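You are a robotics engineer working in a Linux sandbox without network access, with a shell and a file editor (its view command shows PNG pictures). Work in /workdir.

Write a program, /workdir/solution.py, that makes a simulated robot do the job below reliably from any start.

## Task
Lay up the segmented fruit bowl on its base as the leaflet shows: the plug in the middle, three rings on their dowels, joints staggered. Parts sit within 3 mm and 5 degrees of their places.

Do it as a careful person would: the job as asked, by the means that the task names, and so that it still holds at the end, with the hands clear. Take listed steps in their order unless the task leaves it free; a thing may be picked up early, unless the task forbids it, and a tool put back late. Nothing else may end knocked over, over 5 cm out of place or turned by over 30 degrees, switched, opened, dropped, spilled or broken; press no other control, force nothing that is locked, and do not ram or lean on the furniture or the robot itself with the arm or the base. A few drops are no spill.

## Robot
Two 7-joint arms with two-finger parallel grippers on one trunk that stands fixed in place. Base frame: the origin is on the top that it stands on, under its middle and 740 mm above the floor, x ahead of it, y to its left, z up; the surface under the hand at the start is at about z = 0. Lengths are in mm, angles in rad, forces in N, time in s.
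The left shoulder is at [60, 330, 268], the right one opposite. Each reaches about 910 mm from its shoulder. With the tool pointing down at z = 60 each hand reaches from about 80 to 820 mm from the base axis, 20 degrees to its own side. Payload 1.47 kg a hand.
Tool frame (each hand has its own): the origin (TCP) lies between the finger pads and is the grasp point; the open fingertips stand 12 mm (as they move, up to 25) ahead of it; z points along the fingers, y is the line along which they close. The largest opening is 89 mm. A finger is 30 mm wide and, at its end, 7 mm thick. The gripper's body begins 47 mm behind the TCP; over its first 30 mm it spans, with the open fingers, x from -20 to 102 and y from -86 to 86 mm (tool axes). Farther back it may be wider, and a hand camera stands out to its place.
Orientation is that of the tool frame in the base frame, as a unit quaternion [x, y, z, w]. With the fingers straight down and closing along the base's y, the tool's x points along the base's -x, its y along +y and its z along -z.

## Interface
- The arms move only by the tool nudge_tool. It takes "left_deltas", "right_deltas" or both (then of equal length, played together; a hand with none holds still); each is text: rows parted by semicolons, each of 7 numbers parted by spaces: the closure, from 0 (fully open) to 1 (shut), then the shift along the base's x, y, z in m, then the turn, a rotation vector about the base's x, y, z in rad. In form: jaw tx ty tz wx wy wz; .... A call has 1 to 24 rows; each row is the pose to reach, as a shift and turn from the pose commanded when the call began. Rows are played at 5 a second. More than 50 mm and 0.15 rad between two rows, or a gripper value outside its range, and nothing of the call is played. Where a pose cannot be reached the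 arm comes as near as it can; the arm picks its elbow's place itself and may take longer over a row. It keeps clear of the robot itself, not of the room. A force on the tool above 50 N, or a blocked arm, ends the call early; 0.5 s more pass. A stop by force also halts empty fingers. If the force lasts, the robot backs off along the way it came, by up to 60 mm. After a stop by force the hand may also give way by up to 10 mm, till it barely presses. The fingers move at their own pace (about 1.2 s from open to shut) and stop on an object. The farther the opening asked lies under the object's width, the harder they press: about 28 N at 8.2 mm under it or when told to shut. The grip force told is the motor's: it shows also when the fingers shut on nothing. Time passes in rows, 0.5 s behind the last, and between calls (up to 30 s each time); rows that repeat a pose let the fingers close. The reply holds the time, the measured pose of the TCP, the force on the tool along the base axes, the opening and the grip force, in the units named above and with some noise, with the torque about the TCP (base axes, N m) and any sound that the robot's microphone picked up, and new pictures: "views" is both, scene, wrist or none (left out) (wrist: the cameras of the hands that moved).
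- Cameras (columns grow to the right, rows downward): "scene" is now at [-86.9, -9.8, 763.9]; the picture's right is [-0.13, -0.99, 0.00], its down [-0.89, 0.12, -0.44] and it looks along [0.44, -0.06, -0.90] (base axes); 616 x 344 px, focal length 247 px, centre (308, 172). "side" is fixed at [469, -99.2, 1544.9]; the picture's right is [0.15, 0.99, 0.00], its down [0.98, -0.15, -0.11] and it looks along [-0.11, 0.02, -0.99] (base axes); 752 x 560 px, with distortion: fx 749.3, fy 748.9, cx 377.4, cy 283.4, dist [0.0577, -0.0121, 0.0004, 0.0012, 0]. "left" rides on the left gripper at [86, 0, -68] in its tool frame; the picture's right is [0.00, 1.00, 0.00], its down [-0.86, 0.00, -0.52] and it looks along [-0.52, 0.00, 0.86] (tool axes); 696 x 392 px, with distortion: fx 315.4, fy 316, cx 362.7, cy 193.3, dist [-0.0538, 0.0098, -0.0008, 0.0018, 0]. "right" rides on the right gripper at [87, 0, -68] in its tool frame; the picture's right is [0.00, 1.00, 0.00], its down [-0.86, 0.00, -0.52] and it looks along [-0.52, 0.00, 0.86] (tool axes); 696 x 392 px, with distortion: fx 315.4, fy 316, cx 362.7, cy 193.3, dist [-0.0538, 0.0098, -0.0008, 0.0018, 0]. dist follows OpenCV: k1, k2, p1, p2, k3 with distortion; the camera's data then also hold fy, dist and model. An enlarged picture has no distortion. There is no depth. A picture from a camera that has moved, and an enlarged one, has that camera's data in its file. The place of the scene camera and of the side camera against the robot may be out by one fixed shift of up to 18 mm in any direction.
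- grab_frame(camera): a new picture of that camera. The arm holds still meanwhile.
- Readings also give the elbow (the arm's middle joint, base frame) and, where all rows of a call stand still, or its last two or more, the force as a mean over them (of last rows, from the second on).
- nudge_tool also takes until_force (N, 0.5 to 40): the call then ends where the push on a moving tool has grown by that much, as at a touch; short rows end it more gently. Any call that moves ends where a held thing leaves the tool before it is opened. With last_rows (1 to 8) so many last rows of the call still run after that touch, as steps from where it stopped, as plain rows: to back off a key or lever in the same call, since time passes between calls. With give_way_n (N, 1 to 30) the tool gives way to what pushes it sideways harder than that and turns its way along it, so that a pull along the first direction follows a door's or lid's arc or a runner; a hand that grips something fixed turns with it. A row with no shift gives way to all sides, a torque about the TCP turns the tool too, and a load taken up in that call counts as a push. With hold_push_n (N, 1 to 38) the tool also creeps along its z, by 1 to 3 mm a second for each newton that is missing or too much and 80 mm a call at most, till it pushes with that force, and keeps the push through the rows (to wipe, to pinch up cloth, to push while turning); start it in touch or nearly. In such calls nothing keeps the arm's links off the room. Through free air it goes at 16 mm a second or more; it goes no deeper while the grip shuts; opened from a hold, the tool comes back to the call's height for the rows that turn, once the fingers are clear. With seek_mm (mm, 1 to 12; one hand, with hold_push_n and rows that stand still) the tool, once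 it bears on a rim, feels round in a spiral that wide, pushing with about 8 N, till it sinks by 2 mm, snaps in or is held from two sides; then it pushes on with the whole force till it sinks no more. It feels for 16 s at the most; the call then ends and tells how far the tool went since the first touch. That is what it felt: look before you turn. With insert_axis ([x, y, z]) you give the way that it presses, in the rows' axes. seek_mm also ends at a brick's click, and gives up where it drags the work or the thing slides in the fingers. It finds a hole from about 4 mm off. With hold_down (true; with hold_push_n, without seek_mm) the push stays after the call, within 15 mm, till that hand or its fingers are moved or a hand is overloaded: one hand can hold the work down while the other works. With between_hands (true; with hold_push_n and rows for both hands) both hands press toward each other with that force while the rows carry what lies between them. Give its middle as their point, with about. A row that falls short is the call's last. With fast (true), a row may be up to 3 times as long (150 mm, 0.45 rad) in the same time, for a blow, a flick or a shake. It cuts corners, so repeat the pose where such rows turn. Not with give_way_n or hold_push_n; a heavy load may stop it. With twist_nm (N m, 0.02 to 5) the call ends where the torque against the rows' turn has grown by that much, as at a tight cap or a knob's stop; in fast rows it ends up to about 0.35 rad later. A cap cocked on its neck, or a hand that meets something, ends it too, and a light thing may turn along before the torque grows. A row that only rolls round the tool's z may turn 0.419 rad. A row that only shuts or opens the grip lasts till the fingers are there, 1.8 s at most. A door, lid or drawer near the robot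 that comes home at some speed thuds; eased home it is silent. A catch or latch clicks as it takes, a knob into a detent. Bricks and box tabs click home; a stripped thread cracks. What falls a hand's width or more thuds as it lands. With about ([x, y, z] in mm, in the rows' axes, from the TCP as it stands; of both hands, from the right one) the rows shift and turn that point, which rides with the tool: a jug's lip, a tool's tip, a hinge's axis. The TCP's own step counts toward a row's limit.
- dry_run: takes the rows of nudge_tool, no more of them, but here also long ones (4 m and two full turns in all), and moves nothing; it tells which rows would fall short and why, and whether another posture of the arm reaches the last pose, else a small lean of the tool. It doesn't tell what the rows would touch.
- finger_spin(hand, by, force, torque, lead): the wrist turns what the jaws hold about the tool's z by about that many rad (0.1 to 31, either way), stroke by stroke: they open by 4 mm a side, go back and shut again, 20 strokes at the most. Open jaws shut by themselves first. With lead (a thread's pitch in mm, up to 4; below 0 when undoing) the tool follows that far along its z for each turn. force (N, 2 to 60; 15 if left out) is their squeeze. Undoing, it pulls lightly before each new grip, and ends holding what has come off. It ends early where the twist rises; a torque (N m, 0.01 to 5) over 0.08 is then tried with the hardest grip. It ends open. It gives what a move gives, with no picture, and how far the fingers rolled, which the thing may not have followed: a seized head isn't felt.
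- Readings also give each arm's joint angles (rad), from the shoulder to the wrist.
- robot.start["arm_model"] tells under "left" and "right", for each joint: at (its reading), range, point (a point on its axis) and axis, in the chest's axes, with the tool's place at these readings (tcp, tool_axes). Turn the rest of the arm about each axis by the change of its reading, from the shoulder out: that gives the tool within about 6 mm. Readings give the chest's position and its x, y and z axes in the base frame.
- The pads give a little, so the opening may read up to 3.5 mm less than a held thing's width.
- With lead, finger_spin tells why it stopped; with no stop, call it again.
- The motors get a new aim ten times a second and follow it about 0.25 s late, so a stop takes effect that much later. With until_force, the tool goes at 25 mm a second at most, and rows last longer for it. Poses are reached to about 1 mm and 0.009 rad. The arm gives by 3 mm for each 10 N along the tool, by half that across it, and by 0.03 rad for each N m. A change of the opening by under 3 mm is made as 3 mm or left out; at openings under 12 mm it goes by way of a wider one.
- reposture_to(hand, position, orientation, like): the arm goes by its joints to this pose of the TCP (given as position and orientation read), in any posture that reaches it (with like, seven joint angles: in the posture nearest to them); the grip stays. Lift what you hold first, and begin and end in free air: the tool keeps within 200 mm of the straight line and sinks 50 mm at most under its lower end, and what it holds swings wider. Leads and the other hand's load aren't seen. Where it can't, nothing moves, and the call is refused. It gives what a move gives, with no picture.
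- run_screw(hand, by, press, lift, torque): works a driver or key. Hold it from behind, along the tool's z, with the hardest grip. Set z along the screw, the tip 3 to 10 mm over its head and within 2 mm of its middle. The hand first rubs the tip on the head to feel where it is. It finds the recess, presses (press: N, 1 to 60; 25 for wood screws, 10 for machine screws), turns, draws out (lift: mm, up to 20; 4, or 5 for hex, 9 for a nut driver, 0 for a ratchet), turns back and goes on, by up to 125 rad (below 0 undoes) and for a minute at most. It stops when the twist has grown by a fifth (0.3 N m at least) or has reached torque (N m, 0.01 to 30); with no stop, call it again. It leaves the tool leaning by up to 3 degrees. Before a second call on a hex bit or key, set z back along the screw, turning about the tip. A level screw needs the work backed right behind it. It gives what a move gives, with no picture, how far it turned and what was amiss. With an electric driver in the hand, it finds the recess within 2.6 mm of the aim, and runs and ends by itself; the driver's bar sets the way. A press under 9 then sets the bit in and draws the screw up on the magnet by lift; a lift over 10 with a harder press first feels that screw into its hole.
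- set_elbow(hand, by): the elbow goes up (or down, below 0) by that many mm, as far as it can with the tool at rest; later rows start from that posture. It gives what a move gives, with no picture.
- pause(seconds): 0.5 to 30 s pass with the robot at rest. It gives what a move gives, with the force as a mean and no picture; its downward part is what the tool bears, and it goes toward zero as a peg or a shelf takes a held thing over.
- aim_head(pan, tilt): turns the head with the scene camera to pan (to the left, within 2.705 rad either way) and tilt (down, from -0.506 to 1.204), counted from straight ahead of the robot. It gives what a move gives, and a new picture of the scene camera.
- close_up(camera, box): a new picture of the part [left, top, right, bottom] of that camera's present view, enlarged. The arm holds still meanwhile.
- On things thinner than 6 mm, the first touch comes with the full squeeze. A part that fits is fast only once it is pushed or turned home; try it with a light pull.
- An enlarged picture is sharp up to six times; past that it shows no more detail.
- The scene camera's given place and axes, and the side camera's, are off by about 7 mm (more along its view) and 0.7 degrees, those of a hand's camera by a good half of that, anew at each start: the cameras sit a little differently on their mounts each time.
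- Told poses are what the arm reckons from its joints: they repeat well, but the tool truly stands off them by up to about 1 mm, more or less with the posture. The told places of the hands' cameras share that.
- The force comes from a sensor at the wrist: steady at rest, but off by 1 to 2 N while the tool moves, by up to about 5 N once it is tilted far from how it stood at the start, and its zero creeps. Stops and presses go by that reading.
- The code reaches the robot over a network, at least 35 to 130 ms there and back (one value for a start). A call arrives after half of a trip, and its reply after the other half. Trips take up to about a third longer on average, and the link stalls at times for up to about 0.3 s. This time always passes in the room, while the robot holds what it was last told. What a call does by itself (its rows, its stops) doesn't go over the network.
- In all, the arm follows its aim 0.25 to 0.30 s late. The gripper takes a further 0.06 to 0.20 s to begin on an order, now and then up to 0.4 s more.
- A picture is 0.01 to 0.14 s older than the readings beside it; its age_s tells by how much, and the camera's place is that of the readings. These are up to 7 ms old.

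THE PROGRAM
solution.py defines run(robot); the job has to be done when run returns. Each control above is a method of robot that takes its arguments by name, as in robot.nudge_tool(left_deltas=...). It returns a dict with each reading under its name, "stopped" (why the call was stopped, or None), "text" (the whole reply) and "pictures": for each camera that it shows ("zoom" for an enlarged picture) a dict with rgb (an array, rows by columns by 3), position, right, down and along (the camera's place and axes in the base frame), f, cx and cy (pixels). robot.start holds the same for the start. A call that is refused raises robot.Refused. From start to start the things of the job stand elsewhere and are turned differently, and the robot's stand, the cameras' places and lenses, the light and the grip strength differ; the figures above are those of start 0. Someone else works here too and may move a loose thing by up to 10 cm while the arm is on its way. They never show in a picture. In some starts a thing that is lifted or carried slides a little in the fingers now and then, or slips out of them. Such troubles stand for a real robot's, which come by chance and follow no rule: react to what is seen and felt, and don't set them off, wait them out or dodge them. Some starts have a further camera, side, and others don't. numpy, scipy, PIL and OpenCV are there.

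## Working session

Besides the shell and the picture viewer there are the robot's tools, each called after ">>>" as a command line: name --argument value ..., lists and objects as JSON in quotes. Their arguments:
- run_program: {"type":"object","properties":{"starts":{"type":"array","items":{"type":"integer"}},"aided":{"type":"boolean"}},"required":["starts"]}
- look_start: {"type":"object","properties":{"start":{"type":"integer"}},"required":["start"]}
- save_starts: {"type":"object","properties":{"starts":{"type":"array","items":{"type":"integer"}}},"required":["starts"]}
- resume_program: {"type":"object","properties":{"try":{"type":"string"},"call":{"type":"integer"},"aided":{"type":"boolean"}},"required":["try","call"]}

Start 0 reads:
time_s: 0.0
left_position: [391.0, -25.6, 355.9]
left_orientation: [0.0, 1.0, 0.0, 0.0]
left_ft_force: [0.0, 0.0, 0.0]
left_ft_torque: [0.0, 0.0, 0.0]
left_grip_width: 88.9
left_finger_force: 0.0
left_joint angles: [0.724, 0.031, 0.099, 1.639, -0.003, 1.471, -2.318]
left_elbow: [102.1, 286.1, 558.8]
right_position: [420.9, -467.1, 333.1]
right_orientation: [0.001, 1.0, 0.001, 0.0]
right_ft_force: [0.0, 0.0, 0.0]
right_ft_torque: [0.0, 0.0, 0.0]
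right_grip_width: 88.9
right_finger_force: 0.0
right_joint angles: [-1.103, -0.398, 0.6, 2.054, 0.223, 1.424, 2.571]
right_elbow: [53.0, -250.8, 555.1]
chest position: [0.1, 0.1, 268.0]
chest axes: [[1.0, 0.0, 0.0], [0.0, 1.0, 0.0], [0.0, 0.0, 1.0]]
head pan, tilt: [-0.134, 1.112]
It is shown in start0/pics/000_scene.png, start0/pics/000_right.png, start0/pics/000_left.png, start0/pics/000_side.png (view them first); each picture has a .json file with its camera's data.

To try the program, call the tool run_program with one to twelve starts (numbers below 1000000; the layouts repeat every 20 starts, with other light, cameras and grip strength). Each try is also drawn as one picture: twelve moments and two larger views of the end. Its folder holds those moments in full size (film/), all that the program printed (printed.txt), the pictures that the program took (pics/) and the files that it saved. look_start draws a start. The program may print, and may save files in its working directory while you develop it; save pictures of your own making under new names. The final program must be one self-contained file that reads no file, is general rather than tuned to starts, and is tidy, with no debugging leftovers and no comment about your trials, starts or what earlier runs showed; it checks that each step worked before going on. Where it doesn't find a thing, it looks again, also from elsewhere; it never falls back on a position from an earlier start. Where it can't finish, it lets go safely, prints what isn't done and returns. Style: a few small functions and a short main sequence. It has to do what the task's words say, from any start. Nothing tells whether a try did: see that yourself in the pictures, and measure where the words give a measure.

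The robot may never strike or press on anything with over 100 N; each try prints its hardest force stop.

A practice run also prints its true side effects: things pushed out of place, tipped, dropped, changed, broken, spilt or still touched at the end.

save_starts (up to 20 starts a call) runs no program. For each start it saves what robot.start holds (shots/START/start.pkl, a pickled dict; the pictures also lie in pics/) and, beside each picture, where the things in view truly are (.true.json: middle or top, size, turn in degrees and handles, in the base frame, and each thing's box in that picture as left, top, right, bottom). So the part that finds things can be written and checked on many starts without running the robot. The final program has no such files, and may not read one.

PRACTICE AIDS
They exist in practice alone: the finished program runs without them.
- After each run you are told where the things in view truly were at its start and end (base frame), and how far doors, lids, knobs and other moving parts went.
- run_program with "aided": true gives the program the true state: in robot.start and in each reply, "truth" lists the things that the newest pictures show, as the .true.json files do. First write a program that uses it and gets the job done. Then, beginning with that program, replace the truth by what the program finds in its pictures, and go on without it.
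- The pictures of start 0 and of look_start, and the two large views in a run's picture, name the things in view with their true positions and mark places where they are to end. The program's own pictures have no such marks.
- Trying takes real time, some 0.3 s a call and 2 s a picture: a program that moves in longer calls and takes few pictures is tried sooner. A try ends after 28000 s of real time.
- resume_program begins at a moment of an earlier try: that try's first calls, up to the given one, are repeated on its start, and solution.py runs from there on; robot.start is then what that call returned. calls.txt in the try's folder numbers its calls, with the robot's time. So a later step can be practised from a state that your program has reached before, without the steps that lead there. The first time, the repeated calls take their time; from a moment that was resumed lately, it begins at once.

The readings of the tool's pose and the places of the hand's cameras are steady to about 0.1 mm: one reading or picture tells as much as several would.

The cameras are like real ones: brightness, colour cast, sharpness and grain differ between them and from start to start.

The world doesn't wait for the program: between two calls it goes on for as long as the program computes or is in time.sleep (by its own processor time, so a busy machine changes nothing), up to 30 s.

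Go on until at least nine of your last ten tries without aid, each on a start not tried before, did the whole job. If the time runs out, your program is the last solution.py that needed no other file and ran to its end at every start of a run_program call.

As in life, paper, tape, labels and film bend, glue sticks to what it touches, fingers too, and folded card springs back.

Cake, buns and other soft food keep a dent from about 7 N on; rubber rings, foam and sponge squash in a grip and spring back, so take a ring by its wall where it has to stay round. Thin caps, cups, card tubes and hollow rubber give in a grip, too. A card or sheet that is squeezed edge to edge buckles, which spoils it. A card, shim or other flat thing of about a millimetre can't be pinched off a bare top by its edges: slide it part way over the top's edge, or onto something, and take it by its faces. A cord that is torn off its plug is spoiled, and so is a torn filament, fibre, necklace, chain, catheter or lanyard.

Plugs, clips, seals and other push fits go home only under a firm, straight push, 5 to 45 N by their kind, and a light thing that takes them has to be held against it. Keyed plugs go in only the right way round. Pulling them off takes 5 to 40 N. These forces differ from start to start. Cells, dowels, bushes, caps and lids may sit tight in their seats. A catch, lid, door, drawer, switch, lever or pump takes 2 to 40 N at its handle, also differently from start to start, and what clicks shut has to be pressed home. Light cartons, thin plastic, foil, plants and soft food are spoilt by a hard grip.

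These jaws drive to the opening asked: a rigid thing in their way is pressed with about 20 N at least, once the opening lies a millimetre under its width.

```bash
cd /workdir; ls -laR . | head -50; cat start0/pics/*.json; nproc; free -g; python3 -c "import cv2, scipy, numpy, sys; print(cv2.__version__, scipy.__version__, numpy.__version__, sys.version)"
```

```text
.:
total 16
drwxr-xr-x  4 agent agent 4096 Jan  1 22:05 .
drwxr-xr-x 22 root  root  4096 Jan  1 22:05 ..
drwxr-xr-x  2 agent agent 4096 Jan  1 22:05 pics
drwxr-xr-x  3 agent agent 4096 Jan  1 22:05 start0

./pics:
total 8
drwxr-xr-x 2 agent agent 4096 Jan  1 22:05 .
drwxr-xr-x 4 agent agent 4096 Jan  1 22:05 ..

./start0:
total 12
drwxr-xr-x 3 agent agent 4096 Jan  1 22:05 .
drwxr-xr-x 4 agent agent 4096 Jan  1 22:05 ..
drwxr-xr-x 2 agent agent 4096 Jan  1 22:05 pics

./start0/pics:
total 1524
drwxr-xr-x 2 agent agent   4096 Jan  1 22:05 .
drwxr-xr-x 3 agent agent   4096 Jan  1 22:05 ..
-rw-r--r-- 1 agent agent    268 Jan  1  1970 000_left.json
-rw-r--r-- 1 agent agent 389751 Jan  1  1970 000_left.png
-rw-r--r-- 1 agent agent    271 Jan  1  1970 000_right.json
-rw-r--r-- 1 agent agent 306456 Jan  1  1970 000_right.png
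-rw-r--r-- 1 agent agent    194 Jan  1  1970 000_scene.json
-rw-r--r-- 1 agent agent 312553 Jan  1  1970 000_scene.png
-rw-r--r-- 1 agent agent    273 Jan  1  1970 000_side.json
-rw-r--r-- 1 agent agent 516409 Jan  1  1970 000_side.png
{"position": [303.9, -25.7, 423.4], "right": [-0.0036, 1.0, 0.0], "down": [0.8566, 0.0031, 0.5161], "along": [0.5161, 0.0019, -0.8566], "f": 315.4, "cx": 362.7, "cy": 193.3, "fy": 316.0, "dist": [-0.0538, 0.0098, -0.0008, 0.0018, 0], "model": "radial", "age_s": 0.026}{"position": [334.6, -468.6, 400.7], "right": [-0.0012, 1.0, 0.001], "down": [0.8563, 0.0005, 0.5165], "along": [0.5165, 0.0015, -0.8563], "f": 315.4, "cx": 362.7, "cy": 193.3, "fy": 316.0, "dist": [-0.0538, 0.0098, -0.0008, 0.0018, 0], "model": "radial", "age_s": 0.034}{"position": [-86.9, -9.8, 763.9], "right": [-0.1333, -0.9911, 0.0], "down": [-0.8888, 0.1195, -0.4424], "along": [0.4384, -0.059, -0.8968], "f": 246.6, "cx": 308.0, "cy": 172.0, "age_s": 0.022}{"position": [469.0, -99.2, 1544.9], "right": [0.1467, 0.9892, 0.0], "down": [0.9835, -0.1459, -0.1067], "along": [-0.1055, 0.0157, -0.9943], "f": 749.3, "cx": 377.4, "cy": 283.4, "fy": 748.9, "dist": [0.0577, -0.0121, 0.0004, 0.0012, 0], "model": "radial", "age_s": 0.032}2
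               total        used        free      shared  buff/cache   available
Mem:               3           0           3           0           0           3
Swap:              0           0           0
4.12.0 1.16.1 2.3.5 3.13.15 (main, Aug  5 2026, 12:25:43) [GCC 15.3.0]
```

View /workdir/start0/pics/000_scene.png

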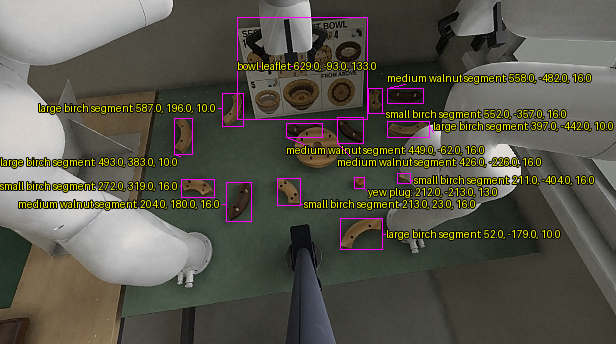

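View /workdir/start0/pics/000_right.png

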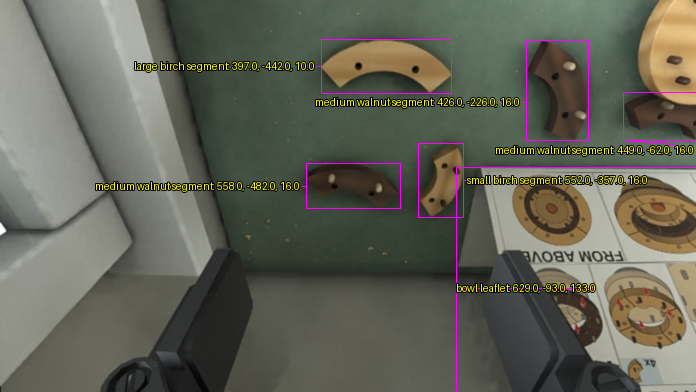

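View /workdir/start0/pics/000_left.png

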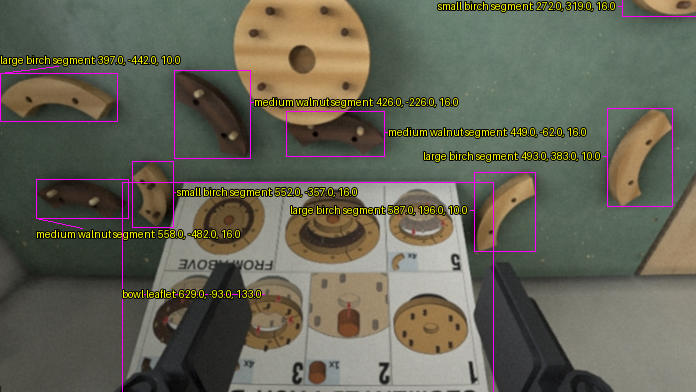

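View /workdir/start0/pics/000_side.png

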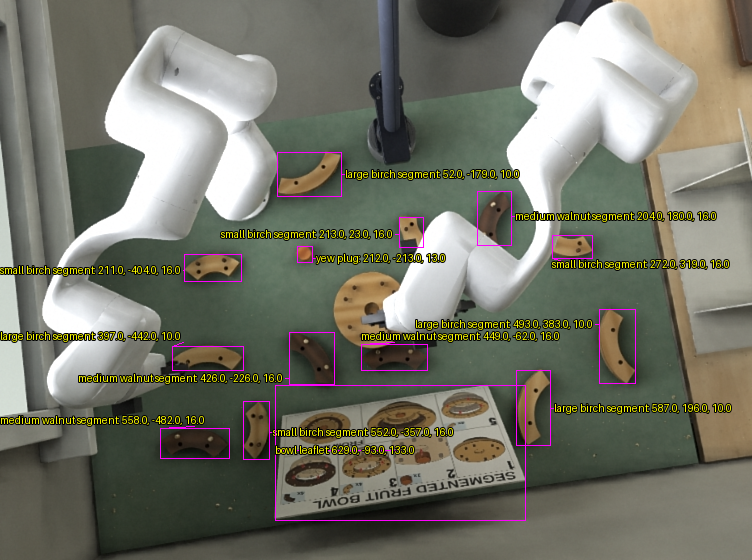

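>>> save_starts --starts '[0,1,2,3,4,5,6,7,8,9,10,11,12,13,14,15,16,17,18,19]'

```text
shots/0: start.pkl, pics/000_scene.true.json, pics/000_right.true.json, pics/000_left.true.json, pics/000_side.true.json
shots/1: start.pkl, pics/000_scene.true.json, pics/000_right.true.json, pics/000_left.true.json, pics/000_side.true.json
shots/2: start.pkl, pics/000_scene.true.json, pics/000_right.true.json, pics/000_left.true.json, pics/000_side.true.json
shots/3: start.pkl, pics/000_scene.true.json, pics/000_right.true.json, pics/000_left.true.json, pics/000_side.true.json
shots/4: start.pkl, pics/000_scene.true.json, pics/000_right.true.json, pics/000_left.true.json, pics/000_side.true.json
shots/5: start.pkl, pics/000_scene.true.json, pics/000_right.true.json, pics/000_left.true.json, pics/000_side.true.json
shots/6: start.pkl, pics/000_scene.true.json, pics/000_right.true.json, pics/000_left.true.json, pics/000_side.true.json
shots/7: start.pkl, pics/000_scene.true.json, pics/000_right.true.json, pics/000_left.true.json, pics/000_side.true.json
shots/8: start.pkl, pics/000_scene.true.json, pics/000_right.true.json, pics/000_left.true.json, pics/000_side.true.json
shots/9: start.pkl, pics/000_scene.true.json, pics/000_right.true.json, pics/000_left.true.json, pics/000_side.true.json
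shots/10: start.pkl, pics/000_scene.true.json, pics/000_right.true.json, pics/000_left.true.json, pics/000_side.true.json
shots/11: start.pkl, pics/000_scene.true.json, pics/000_right.true.json, pics/000_left.true.json, pics/000_side.true.json
shots/12: start.pkl, pics/000_scene.true.json, pics/000_right.true.json, pics/000_left.true.json, pics/000_side.true.json
shots/13: start.pkl, pics/000_scene.true.json, pics/000_right.true.json, pics/000_left.true.json, pics/000_side.true.json
shots/14: start.pkl, pics/000_scene.true.json, pics/000_right.true.json, pics/000_left.true.json, pics/000_side.true.json
shots/15: start.pkl, pics/000_scene.true.json, pics/000_right.true.json, pics/000_left.true.json, pics/000_side.true.json
shots/16: start.pkl, pics/000_scene.true.json, pics/000_right.true.json, pics/000_left.true.json, pics/000_side.true.json
shots/17: start.pkl, pics/000_scene.true.json, pics/000_right.true.json, pics/000_left.true.json, pics/000_side.true.json
shots/18: start.pkl, pics/000_scene.true.json, pics/000_right.true.json, pics/000_left.true.json, pics/000_side.true.json
shots/19: start.pkl, pics/000_scene.true.json, pics/000_right.true.json, pics/000_left.true.json, pics/000_side.true.json
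```

```bash
cd /workdir; ls shots/0 shots/0/pics; cat shots/0/pics/000_side.true.json; echo; python3 -c "
import pickle
d=pickle.load(open('shots/0/start.pkl','rb'))
for k,v in d.items():
    if k=='pictures':
        for c,p in v.items(): print(c,{a:(b if a!='rgb' else b.shape) for a,b in p.items()})
    else: print(k,':',v)
"
```

```text
shots/0:
pics
start.pkl

shots/0/pics:
000_left.json
000_left.png
000_left.true.json
000_right.json
000_right.png
000_right.true.json
000_scene.json
000_scene.png
000_scene.true.json
000_side.json
000_side.png
000_side.true.json
{"time_s": 0.0, "things": [{"name": "yew plug", "centre": [212.0, -213.0, 13.0], "size": [30.0, 30.0, 25.0], "yaw": -13.0, "tilt": 0, "foot_top_z": [0.0, 25.0], "box": [297, 246, 312, 262]}, {"name": "small birch segment", "centre": [213.0, 23.0, 16.0], "size": [48.0, 113.0, 32.0], "yaw": -59.0, "tilt": 0, "foot_top_z": [0.0, 32.0], "box": [399, 217, 423, 247]}, {"name": "small birch segment", "centre": [272.0, 319.0, 16.0], "size": [48.0, 113.0, 32.0], "yaw": -22.0, "tilt": 0, "foot_top_z": [0.0, 32.0], "box": [552, 235, 592, 258]}, {"name": "small birch segment", "centre": [211.0, -404.0, 16.0], "size": [48.0, 113.0, 32.0], "yaw": 179.0, "tilt": 0, "foot_top_z": [0.0, 32.0], "box": [184, 254, 241, 281]}, {"name": "small birch segment", "centre": [552.0, -357.0, 16.0], "size": [48.0, 113.0, 32.0], "yaw": 79.0, "tilt": 0, "foot_top_z": [0.0, 32.0], "box": [243, 401, 269, 459]}, {"name": "medium walnut segment", "centre": [204.0, 180.0, 16.0], "size": [53.0, 135.0, 32.0], "yaw": -117.0, "tilt": 0, "foot_top_z": [0.0, 32.0], "box": [477, 191, 511, 245]}, {"name": "medium walnut segment", "centre": [449.0, -62.0, 16.0], "size": [53.0, 135.0, 32.0], "yaw": 172.0, "tilt": 0, "foot_top_z": [0.0, 32.0], "box": [361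, 344, 427, 370]}, {"name": "medium walnut segment", "centre": [426.0, -226.0, 16.0], "size": [53.0, 135.0, 32.0], "yaw": 120.0, "tilt": 0, "foot_top_z": [0.0, 32.0], "box": [289, 332, 334, 384]}, {"name": "medium walnut segment", "centre": [558.0, -482.0, 16.0], "size": [53.0, 135.0, 32.0], "yaw": 168.0, "tilt": 0, "foot_top_z": [0.0, 32.0], "box": [160, 428, 229, 458]}, {"name": "large birch segment", "centre": [587.0, 196.0, 10.0], "size": [54.0, 152.0, 20.0], "yaw": -110.0, "tilt": 0, "foot_top_z": [0.0, 20.0], "box": [516, 370, 550, 445]}, {"name": "large birch segment", "centre": [493.0, 383.0, 10.0], "size": [54.0, 152.0, 20.0], "yaw": -88.0, "tilt": 0, "foot_top_z": [0.0, 20.0], "box": [599, 309, 635, 383]}, {"name": "large birch segment", "centre": [52.0, -179.0, 10.0], "size": [54.0, 152.0, 20.0], "yaw": 23.0, "tilt": 0, "foot_top_z": [0.0, 20.0], "box": [277, 152, 341, 196]}, {"name": "large birch segment", "centre": [397.0, -442.0, 10.0], "size": [54.0, 152.0, 20.0], "yaw": 177.0, "tilt": 0, "foot_top_z": [0.0, 20.0], "box": [172, 346, 243, 370]}, {"name": "bowl leaflet", "centre": [629.0, -93.0, 133.0], "size": [420.0, 193.0, 265.0], "yaw": -90.0, "tilt": 0, "foot_top_z": [0.0, 265.0], "box": [275, 385, 525, 520]}]}
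stopped : None
text : time_s: 0.0
left_position: [391.0, -25.6, 355.9]
left_orientation: [0.0, 1.0, 0.0, 0.0]
left_ft_force: [0.0, 0.0, 0.0]
left_ft_torque: [0.0, 0.0, 0.0]
left_grip_width: 88.9
left_finger_force: 0.0
left_joint angles: [0.724, 0.031, 0.099, 1.639, -0.003, 1.471, -2.318]
left_elbow: [102.1, 286.1, 558.8]
right_position: [420.9, -467.1, 333.1]
right_orientation: [0.001, 1.0, 0.001, 0.0]
right_ft_force: [0.0, 0.0, 0.0]
right_ft_torque: [0.0, 0.0, 0.0]
right_grip_width: 88.9
right_finger_force: 0.0
right_joint angles: [-1.103, -0.398, 0.6, 2.054, 0.223, 1.424, 2.571]
right_elbow: [53.0, -250.8, 555.1]
chest position: [0.1, 0.1, 268.0]
chest axes: [[1.0, 0.0, 0.0], [0.0, 1.0, 0.0], [0.0, 0.0, 1.0]]
head pan, tilt: [-0.134, 1.112]
time_s : 0.0
left_position : [391.0, -25.6, 355.9]
left_orientation : [0.0, 1.0, 0.0, 0.0]
left_ft_force : [0.0, 0.0, 0.0]
left_ft_torque : [0.0, 0.0, 0.0]
left_grip_width : 88.9
left_finger_force : 0.0
left_joint angles : [0.724, 0.031, 0.099, 1.639, -0.003, 1.471, -2.318]
left_elbow : [102.1, 286.1, 558.8]
right_position : [420.9, -467.1, 333.1]
right_orientation : [0.001, 1.0, 0.001, 0.0]
right_ft_force : [0.0, 0.0, 0.0]
right_ft_torque : [0.0, 0.0, 0.0]
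right_grip_width : 88.9
right_finger_force : 0.0
right_joint angles : [-1.103, -0.398, 0.6, 2.054, 0.223, 1.424, 2.571]
right_elbow : [53.0, -250.8, 555.1]
chest position : [0.1, 0.1, 268.0]
chest axes : [[1.0, 0.0, 0.0], [0.0, 1.0, 0.0], [0.0, 0.0, 1.0]]
head pan, tilt : [-0.134, 1.112]
scene {'position': array([-86.9,  -9.8, 763.9]), 'right': array([-0.1333, -0.9911,  0.    ]), 'down': array([-0.8888,  0.1195, -0.4424]), 'along': array([ 0.4384, -0.059 , -0.8968]), 'f': 246.6, 'cx': 308.0, 'cy': 172.0, 'age_s': 0.022, 'rgb': (344, 616, 3)}
right {'position': array([ 334.6, -468.6,  400.7]), 'right': array([-0.0012,  1.    ,  0.001 ]), 'down': array([8.563e-01, 5.000e-04, 5.165e-01]), 'along': array([ 0.5165,  0.0015, -0.8563]), 'f': 315.4, 'cx': 362.7, 'cy': 193.3, 'fy': 316.0, 'dist': array([-0.0538,  0.0098, -0.0008,  0.0018,  0.    ]), 'model': 'radial', 'age_s': 0.034, 'rgb': (392, 696, 3)}
left {'position': array([303.9, -25.7, 423.4]), 'right': array([-0.0036,  1.    ,  0.    ]), 'down': array([0.8566, 0.0031, 0.5161]), 'along': array([ 0.5161,  0.0019, -0.8566]), 'f': 315.4, 'cx': 362.7, 'cy': 193.3, 'fy': 316.0, 'dist': array([-0.0538,  0.0098, -0.0008,  0.0018,  0.    ]), 'model': 'radial', 'age_s': 0.026, 'rgb': (392, 696, 3)}
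side {'position': array([ 469. ,  -99.2, 1544.9]), 'right': array([0.1467, 0.9892, 0.    ]), 'down': array([ 0.9835, -0.1459, -0.1067]), 'along': array([-0.1055,  0.0157, -0.9943]), 'f': 749.3, 'cx': 377.4, 'cy': 283.4, 'fy': 748.9, 'dist': array([ 0.0577, -0.0121,  0.0004,  0.0012,  0.    ]), 'model': 'radial', 'age_s': 0.032, 'rgb': (560, 752, 3)}
arm_model : {'left': {'at': [0.72379, 0.03054, 0.09931, 1.63886, -0.00279, 1.47201, -2.31745], 'range': [[-3.05433, 3.05433], [-2.02458, 2.05949], [-3.05433, 3.05433], [-0.05236, 3.15905], [-3.05433, 3.05433], [-1.65806, 3.10669], [-3.05433, 3.05433]], 'point': [[60.0, 330.0, 0.0], [60.0, 330.0, 0.0], [66.7, 324.1, 292.9], [102.4, 285.6, 291.3], [339.4, 30.2, 334.7], [339.4, 30.2, 334.7], [391.1, -25.6, 237.8]], 'axis': [[0.0, 0.0, -1.0], [0.6622, 0.7493, 0.0], [-0.0229, 0.0202, -0.9995], [0.7332, 0.68, -0.003], [-0.6765, 0.7299, 0.0984], [0.7334, 0.6798, -0.0002], [-0.0001, 0.0004, 1.0]], 'slides': [False, False, False, False, False, False, False], 'tcp': [391.1, -25.7, 88.0], 'tool_axes': [[-1.0, -0.0008, 0.0], [-0.0008, 1.0, -0.0004], [0.0001, -0.0004, -1.0]]}, 'right': {'at': [-1.10287, -0.39759, 0.60092, 2.0539, 0.22427, 1.42454, 2.57052], 'range': [[-3.05433, 3.05433], [-2.02458, 2.05949], [-3.05433, 3.05433], [-0.05236, 3.15905], [-3.05433, 3.05433], [-1.65806, 3.10669], [-3.05433, 3.05433]], 'point': [[60.0, -330.0, 0.0], [60.0, -330.0, 0.0], [8.8, -228.8, 270.2], [53.3, -251.0, 287.0], [356.7, -426.1, 311.9], [356.7, -426.1, 311.9], [420.7, -467.1, 214.9]], 'axis': [[0.0, 0.0, 1.0], [0.8925, 0.4511, 0.0], [-0.1746, 0.3455, 0.922], [0.5011, 0.8373, -0.2189], [0.8317, -0.5358, -0.1456], [0.5417, 0.8406, 0.0012], [0.0008, 0.0009, -1.0]], 'slides': [False, False, False, False, False, False, False], 'tcp': [420.8, -467.0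, 65.1], 'tool_axes': [[-1.0, 0.0013, -0.0008], [0.0013, 1.0, 0.0009], [0.0008, 0.0009, -1.0]]}}
```

View /workdir/shots/0/pics/000_left.png

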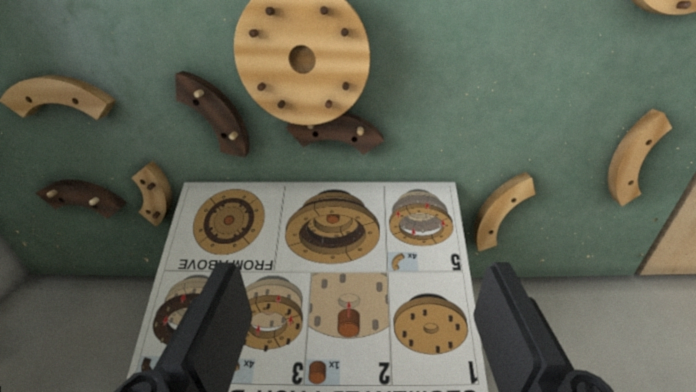

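```bash
cd /workdir; mkdir -p work; cat > work/mont.py <<'E'
import pickle, numpy as np, cv2, json, os
for cam in ['scene','left','right','side']:
    ims=[]
    for s in range(20):
        d=pickle.load(open(f'shots/{s}/start.pkl','rb'))
        if cam not in d['pictures']: continue
        im=d['pictures'][cam]['rgb'][:,:,::-1].copy()
        cv2.putText(im,f'{s} {im.shape[1]}x{im.shape[0]} f{d["pictures"][cam]["f"]}',(5,20),0,0.6,(0,255,255),2)
        ims.append(cv2.resize(im,(616,344) if cam!='side' else (616,458)))
    for k in range(0,len(ims),9):
        g=ims[k:k+9]
        while len(g)%3: g.append(np.zeros_like(g[0]))
        cv2.imwrite(f'work/m_{cam}_{k//9}.png',np.vstack([np.hstack(g[i:i+3]) for i in range(0,len(g),3)]))
for s in range(20):
    d=pickle.load(open(f'shots/{s}/start.pkl','rb'))
    th={}
    for c in d['pictures']:
        for t in json.load(open(f'shots/{s}/pics/000_{c}.true.json'))['things']:
            th[(t['name'],tuple(t['centre']))]=t
    print('---',s,list(d['pictures']),d['left_position'],d['right_position'],d['chest position'],d['head pan, tilt'], d['arm_model']['left']['point'][0])
    for k,t in sorted(th.items()): print('   ',t['name'],t['centre'],t['size'],t['yaw'],t['tilt'])
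E
python3 work/mont.py > work/all.txt; head -120 work/all.txt; grep -- --- work/all.txt
```

```text
--- 0 ['scene', 'right', 'left', 'side'] [391.0, -25.6, 355.9] [420.9, -467.1, 333.1] [0.1, 0.1, 268.0] [-0.134, 1.112] [60.0, 330.0, 0.0]
    bowl leaflet [629.0, -93.0, 133.0] [420.0, 193.0, 265.0] -90.0 0
    large birch segment [52.0, -179.0, 10.0] [54.0, 152.0, 20.0] 23.0 0
    large birch segment [397.0, -442.0, 10.0] [54.0, 152.0, 20.0] 177.0 0
    large birch segment [493.0, 383.0, 10.0] [54.0, 152.0, 20.0] -88.0 0
    large birch segment [587.0, 196.0, 10.0] [54.0, 152.0, 20.0] -110.0 0
    medium walnut segment [204.0, 180.0, 16.0] [53.0, 135.0, 32.0] -117.0 0
    medium walnut segment [426.0, -226.0, 16.0] [53.0, 135.0, 32.0] 120.0 0
    medium walnut segment [449.0, -62.0, 16.0] [53.0, 135.0, 32.0] 172.0 0
    medium walnut segment [558.0, -482.0, 16.0] [53.0, 135.0, 32.0] 168.0 0
    small birch segment [211.0, -404.0, 16.0] [48.0, 113.0, 32.0] 179.0 0
    small birch segment [213.0, 23.0, 16.0] [48.0, 113.0, 32.0] -59.0 0
    small birch segment [272.0, 319.0, 16.0] [48.0, 113.0, 32.0] -22.0 0
    small birch segment [552.0, -357.0, 16.0] [48.0, 113.0, 32.0] 79.0 0
    yew plug [212.0, -213.0, 13.0] [30.0, 30.0, 25.0] -13.0 0
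--- 1 ['scene', 'right', 'left', 'side'] [454.9, -84.8, 299.0] [316.3, -480.8, 373.0] [-0.0, -0.1, 267.9] [-0.37, 1.101] [60.0, 330.0, 0.0]
    bowl leaflet [609.0, -243.0, 133.0] [420.0, 193.0, 265.0] -86.0 0
    large birch segment [188.0, -686.0, 10.0] [54.0, 152.0, 20.0] -20.0 0
    large birch segment [206.0, -392.0, 10.0] [54.0, 152.0, 20.0] 106.0 0
    large birch segment [334.0, -20.0, 10.0] [54.0, 152.0, 20.0] 19.0 0
    large birch segment [585.0, 175.0, 10.0] [54.0, 152.0, 20.0] -119.0 0
    medium walnut segment [168.0, -170.0, 16.0] [53.0, 135.0, 32.0] 137.0 0
    medium walnut segment [296.0, 203.0, 16.0] [53.0, 135.0, 32.0] 1.0 0
    medium walnut segment [430.0, -556.0, 16.0] [53.0, 135.0, 32.0] -116.0 0
    medium walnut segment [447.0, 15.0, 16.0] [53.0, 135.0, 32.0] -8.0 0
    small birch segment [97.0, 31.0, 16.0] [48.0, 113.0, 32.0] -15.0 0
    small birch segment [271.0, -488.0, 16.0] [48.0, 113.0, 32.0] 93.0 0
    small birch segment [362.0, -383.0, 16.0] [48.0, 113.0, 32.0] -129.0 0
    small birch segment [396.0, 213.0, 16.0] [48.0, 113.0, 32.0] -10.0 0
    yew plug [249.0, -18.0, 13.0] [30.0, 30.0, 25.0] 73.0 0
--- 2 ['scene', 'right', 'left', 'side'] [410.9, 351.3, 319.6] [526.8, -82.3, 365.1] [-0.1, 0.1, 268.1] [0.164, 1.058] [60.0, 330.0, 0.0]
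    bowl leaflet [622.0, 93.0, 133.0] [420.0, 193.0, 265.0] -89.0 0
    large birch segment [145.0, 5.0, 10.0] [54.0, 152.0, 20.0] 12.0 0
    large birch segment [367.0, -289.0, 10.0] [54.0, 152.0, 20.0] 1.0 0
    large birch segment [493.0, 431.0, 10.0] [54.0, 152.0, 20.0] -2.0 0
    large birch segment [607.0, 425.0, 10.0] [54.0, 152.0, 20.0] -166.0 0
    medium walnut segment [190.0, 496.0, 16.0] [53.0, 135.0, 32.0] 127.0 0
    medium walnut segment [384.0, -32.0, 16.0] [53.0, 135.0, 32.0] -33.0 0
    medium walnut segment [386.0, 267.0, 16.0] [53.0, 135.0, 32.0] -65.0 0
    medium walnut segment [534.0, -278.0, 16.0] [53.0, 135.0, 32.0] 83.0 0
    small birch segment [174.0, -202.0, 16.0] [48.0, 113.0, 32.0] -129.0 0
    small birch segment [260.0, 295.0, 16.0] [48.0, 113.0, 32.0] 10.0 0
    small birch segment [396.0, 452.0, 16.0] [48.0, 113.0, 32.0] -2.0 0
    small birch segment [584.0, -183.0, 16.0] [48.0, 113.0, 32.0] 101.0 0
    yew plug [159.0, 149.0, 13.0] [30.0, 30.0, 25.0] 7.0 0
--- 3 ['scene', 'right', 'left', 'side'] [462.7, -4.1, 352.8] [481.7, -414.3, 301.9] [-0.2, 0.0, 267.9] [-0.194, 1.147] [60.0, 330.0, 0.0]
    bowl leaflet [629.0, -87.0, 133.0] [420.0, 193.0, 265.0] -91.0 0
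    large birch segment [72.0, -442.0, 10.0] [54.0, 152.0, 20.0] 105.0 0
    large birch segment [273.0, -496.0, 10.0] [54.0, 152.0, 20.0] -22.0 0
    large birch segment [444.0, -2.0, 10.0] [54.0, 152.0, 20.0] -1.0 0
    large birch segment [493.0, 354.0, 10.0] [54.0, 152.0, 20.0] -95.0 0
    medium walnut segment [114.0, 208.0, 16.0] [53.0, 135.0, 32.0] -128.0 0
    medium walnut segment [282.0, -241.0, 16.0] [53.0, 135.0, 32.0] -21.0 0
    medium walnut segment [365.0, 67.0, 16.0] [53.0, 135.0, 32.0] 177.0 0
    medium walnut segment [455.0, -418.0, 16.0] [53.0, 135.0, 32.0] 33.0 0
    small birch segment [122.0, -188.0, 16.0] [48.0, 113.0, 32.0] -137.0 0
    small birch segment [167.0, 58.0, 16.0] [48.0, 113.0, 32.0] 58.0 0
    small birch segment [328.0, 238.0, 16.0] [48.0, 113.0, 32.0] 37.0 0
    small birch segment [457.0, -183.0, 16.0] [48.0, 113.0, 32.0] -6.0 0
    yew plug [289.0, -21.0, 13.0] [30.0, 30.0, 25.0] 29.0 0
--- 4 ['scene', 'right', 'left', 'side'] [362.4, 147.7, 371.3] [349.8, -175.8, 355.9] [0.1, -0.2, 268.0] [0.136, 1.145] [60.0, 330.0, 0.0]
    bowl leaflet [577.0, 47.0, 133.0] [420.0, 193.0, 265.0] -91.0 0
    large birch segment [243.0, -97.0, 10.0] [54.0, 152.0, 20.0] -177.0 0
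    large birch segment [310.0, 197.0, 10.0] [54.0, 152.0, 20.0] -15.0 0
    large birch segment [316.0, -345.0, 10.0] [54.0, 152.0, 20.0] -7.0 0
    large birch segment [480.0, 403.0, 10.0] [54.0, 152.0, 20.0] 135.0 0
    medium walnut segment [86.0, -149.0, 16.0] [53.0, 135.0, 32.0] 115.0 0
    medium walnut segment [181.0, 450.0, 16.0] [53.0, 135.0, 32.0] 70.0 0
    medium walnut segment [421.0, 196.0, 16.0] [53.0, 135.0, 32.0] 12.0 0
    medium walnut segment [525.0, -319.0, 16.0] [53.0, 135.0, 32.0] -91.0 0
    small birch segment [69.0, 194.0, 16.0] [48.0, 113.0, 32.0] 121.0 0
    small birch segment [201.0, -327.0, 16.0] [48.0, 113.0, 32.0] 21.0 0
    small birch segment [332.0, 359.0, 16.0] [48.0, 113.0, 32.0] -13.0 0
    small birch segment [420.0, -10.0, 16.0] [48.0, 113.0, 32.0] 14.0 0
    yew plug [193.0, 127.0, 13.0] [30.0, 30.0, 25.0] -116.0 0
--- 5 ['scene', 'right', 'left', 'side'] [369.6, 279.0, 358.5] [373.8, -117.9, 340.4] [-0.0, -0.1, 268.1] [0.01, 1.093] [60.0, 330.0, 0.0]
    bowl leaflet [619.0, 136.0, 133.0] [420.0, 193.0, 265.0] -90.0 0
    large birch segment [162.0, 33.0, 10.0] [54.0, 152.0, 20.0] -139.0 0
    large birch segment [350.0, -309.0, 10.0] [54.0, 152.0, 20.0] -18.0 0
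    large birch segment [362.0, 287.0, 10.0] [54.0, 152.0, 20.0] -1.0 0
    large birch segment [482.0, 447.0, 10.0] [54.0, 152.0, 20.0] 169.0 0
    medium walnut segment [214.0, 441.0, 16.0] [53.0, 135.0, 32.0] 140.0 0
    medium walnut segment [307.0, -28.0, 16.0] [53.0, 135.0, 32.0] 8.0 0
    medium walnut segment [440.0, 251.0, 16.0] [53.0, 135.0, 32.0] -176.0 0
    medium walnut segment [596.0, -234.0, 16.0] [53.0, 135.0, 32.0] 166.0 0
    small birch segment [93.0, -189.0, 16.0] [48.0, 113.0, 32.0] 54.0 0
    small birch segment [279.0, 242.0, 16.0] [48.0, 113.0, 32.0] 161.0 0
    small birch segment [351.0, 449.0, 16.0] [48.0, 113.0, 32.0] 26.0 0
    small birch segment [386.0, -86.0, 16.0] [48.0, 113.0, 32.0] -2.0 0
    yew plug [175.0, 150.0, 13.0] [30.0, 30.0, 25.0] 171.0 0
--- 6 ['scene', 'right', 'left', 'side'] [416.0, 202.9, 272.6] [377.2, -106.3, 309.4] [0.2, -0.0, 268.1] [0.12, 1.061] [60.0, 330.0, 0.0]
    bowl leaflet [630.0, 83.0, 133.0] [420.0, 193.0, 265.0] -91.0 0
    large birch segment [235.0, -17.0, 10.0] [54.0, 152.0, 20.0] -88.0 0
    large birch segment [366.0, 302.0, 10.0] [54.0, 152.0, 20.0] 9.0 0
    large birch segment [421.0, -298.0, 10.0] [54.0, 152.0, 20.0] 162.0 0
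    large birch segment [449.0, 459.0, 10.0] [54.0, 152.0, 20.0] 1.0 0
    medium walnut segment [209.0, 161.0, 16.0] [53.0, 135.0, 32.0] -84.0 0
    medium walnut segment [281.0, 574.0, 16.0] [53.0, 135.0, 32.0] -90.0 0
    medium walnut segment [371.0, -47.0, 16.0] [53.0, 135.0, 32.0] -10.0 0
    medium walnut segment [555.0, -326.0, 16.0] [53.0, 135.0, 32.0] 159.0 0
    small birch segment [199.0, 431.0, 16.0] [48.0, 113.0, 32.0] -76.0 0
    small birch segment [239.0, -223.0, 16.0] [48.0, 113.0, 32.0] 39.0 0
    small birch segment [344.0, 469.0, 16.0] [48.0, 113.0, 32.0] 75.0 0
    small birch segment [472.0, -26.0, 16.0] [48.0, 113.0, 32.0] 10.0 0
    yew plug [249.0, 47.0, 13.0] [30.0, 30.0, 25.0] -70.0 0
--- 7 ['scene', 'right', 'left', 'side'] [378.0, 267.2, 303.7] [382.7, -82.0, 320.3] [-0.2, -0.0, 268.1] [0.157, 1.075] [60.0, 330.0, 0.0]
    bowl leaflet [617.0, 124.0, 133.0] [420.0, 193.0, 265.0] -89.0 0
    large birch segment [237.0, -83.0, 10.0] [54.0, 152.0, 20.0] -140.0 0
    large birch segment [370.0, 323.0, 10.0] [54.0, 152.0, 20.0] -3.0 0
    large birch segment [400.0, -327.0, 10.0] [54.0, 152.0, 20.0] -159.0 0
    large birch segment [528.0, 465.0, 10.0] [54.0, 152.0, 20.0] -125.0 0
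    medium walnut segment [257.0, 395.0, 16.0] [53.0, 135.0, 32.0] -31.0 0
    medium walnut segment [420.0, -105.0, 16.0] [53.0, 135.0, 32.0] 5.0 0
    medium walnut segment [443.0, 276.0, 16.0] [53.0, 135.0, 32.0] 0.0 0
    medium walnut segment [581.0, -223.0, 16.0] [53.0, 135.0, 32.0] -168.0 0
    small birch segment [152.0, 165.0, 16.0] [48.0, 113.0, 32.0] -132.0 0
    small birch segment [239.0, 592.0, 16.0] [48.0, 113.0, 32.0] -111.0 0
    small birch segment [274.0, -253.0, 16.0] [48.0, 113.0, 32.0] -33.0 0
    small birch segment [455.0, 119.0, 16.0] [48.0, 113.0, 32.0] 5.0 0
    yew plug [253.0, 121.0, 13.0] [30.0, 30.0, 25.0] -99.0 0
--- 0 ['scene', 'right', 'left', 'side'] [391.0, -25.6, 355.9] [420.9, -467.1, 333.1] [0.1, 0.1, 268.0] [-0.134, 1.112] [60.0, 330.0, 0.0]
--- 1 ['scene', 'right', 'left', 'side'] [454.9, -84.8, 299.0] [316.3, -480.8, 373.0] [-0.0, -0.1, 267.9] [-0.37, 1.101] [60.0, 330.0, 0.0]
--- 2 ['scene', 'right', 'left', 'side'] [410.9, 351.3, 319.6] [526.8, -82.3, 365.1] [-0.1, 0.1, 268.1] [0.164, 1.058] [60.0, 330.0, 0.0]
--- 3 ['scene', 'right', 'left', 'side'] [462.7, -4.1, 352.8] [481.7, -414.3, 301.9] [-0.2, 0.0, 267.9] [-0.194, 1.147] [60.0, 330.0, 0.0]
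--- 4 ['scene', 'right', 'left', 'side'] [362.4, 147.7, 371.3] [349.8, -175.8, 355.9] [0.1, -0.2, 268.0] [0.136, 1.145] [60.0, 330.0, 0.0]
--- 5 ['scene', 'right', 'left', 'side'] [369.6, 279.0, 358.5] [373.8, -117.9, 340.4] [-0.0, -0.1, 268.1] [0.01, 1.093] [60.0, 330.0, 0.0]
--- 6 ['scene', 'right', 'left', 'side'] [416.0, 202.9, 272.6] [377.2, -106.3, 309.4] [0.2, -0.0, 268.1] [0.12, 1.061] [60.0, 330.0, 0.0]
--- 7 ['scene', 'right', 'left', 'side'] [378.0, 267.2, 303.7] [382.7, -82.0, 320.3] [-0.2, -0.0, 268.1] [0.157, 1.075] [60.0, 330.0, 0.0]
--- 8 ['scene', 'right', 'left', 'side'] [365.2, 283.5, 371.4] [382.9, -82.4, 352.4] [0.0, -0.1, 267.9] [0.213, 1.112] [60.0, 330.0, 0.0]
--- 9 ['scene', 'right', 'left', 'side'] [373.4, 119.7, 345.0] [381.3, -262.6, 315.0] [0.0, -0.1, 268.0] [-0.131, 1.152] [60.0, 330.0, 0.0]
--- 10 ['scene', 'right', 'left', 'side'] [464.5, 437.7, 292.9] [461.7, -31.0, 360.2] [0.1, 0.0, 268.1] [0.096, 1.047] [60.0, 330.0, 0.0]
--- 11 ['scene', 'right', 'left', 'side'] [419.7, 303.9, 263.4] [388.8, -45.4, 333.6] [0.1, 0.1, 267.9] [0.148, 1.084] [60.0, 330.0, 0.0]
--- 12 ['scene', 'right', 'left', 'side'] [389.9, -37.2, 276.1] [420.2, -483.7, 271.5] [0.0, -0.1, 268.2] [-0.367, 1.148] [60.0, 330.0, 0.0]
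--- 13 ['scene', 'right', 'left', 'side'] [398.4, 235.4, 305.4] [383.5, -81.3, 302.6] [-0.1, -0.1, 268.0] [0.288, 1.087] [60.0, 330.0, 0.0]
--- 14 ['scene', 'right', 'left', 'side'] [425.5, 447.3, 319.4] [462.8, -25.3, 370.4] [-0.1, 0.0, 268.0] [0.195, 1.058] [60.0, 330.0, 0.0]
--- 15 ['scene', 'right', 'left', 'side'] [459.9, 410.1, 315.6] [384.4, -76.0, 351.7] [-0.0, 0.2, 268.0] [0.213, 1.079] [60.0, 330.0, 0.0]
--- 16 ['scene', 'right', 'left', 'side'] [362.2, 288.0, 337.6] [381.3, -88.7, 307.7] [-0.1, 0.1, 268.0] [0.243, 1.086] [60.0, 330.0, 0.0]
--- 17 ['scene', 'right', 'left', 'side'] [317.9, -38.4, 371.9] [152.7, -608.4, 337.5] [0.1, 0.1, 268.0] [-0.363, 1.037] [60.0, 330.0, 0.0]
--- 18 ['scene', 'right', 'left', 'side'] [347.6, 180.7, 358.6] [449.6, -109.2, 275.9] [-0.0, 0.0, 268.0] [0.171, 1.059] [60.0, 330.0, 0.0]
--- 19 ['scene', 'right', 'left', 'side'] [323.3, 221.7, 372.0] [370.1, -128.3, 334.2] [0.0, 0.2, 267.9] [0.332, 1.101] [60.0, 330.0, 0.0]
```

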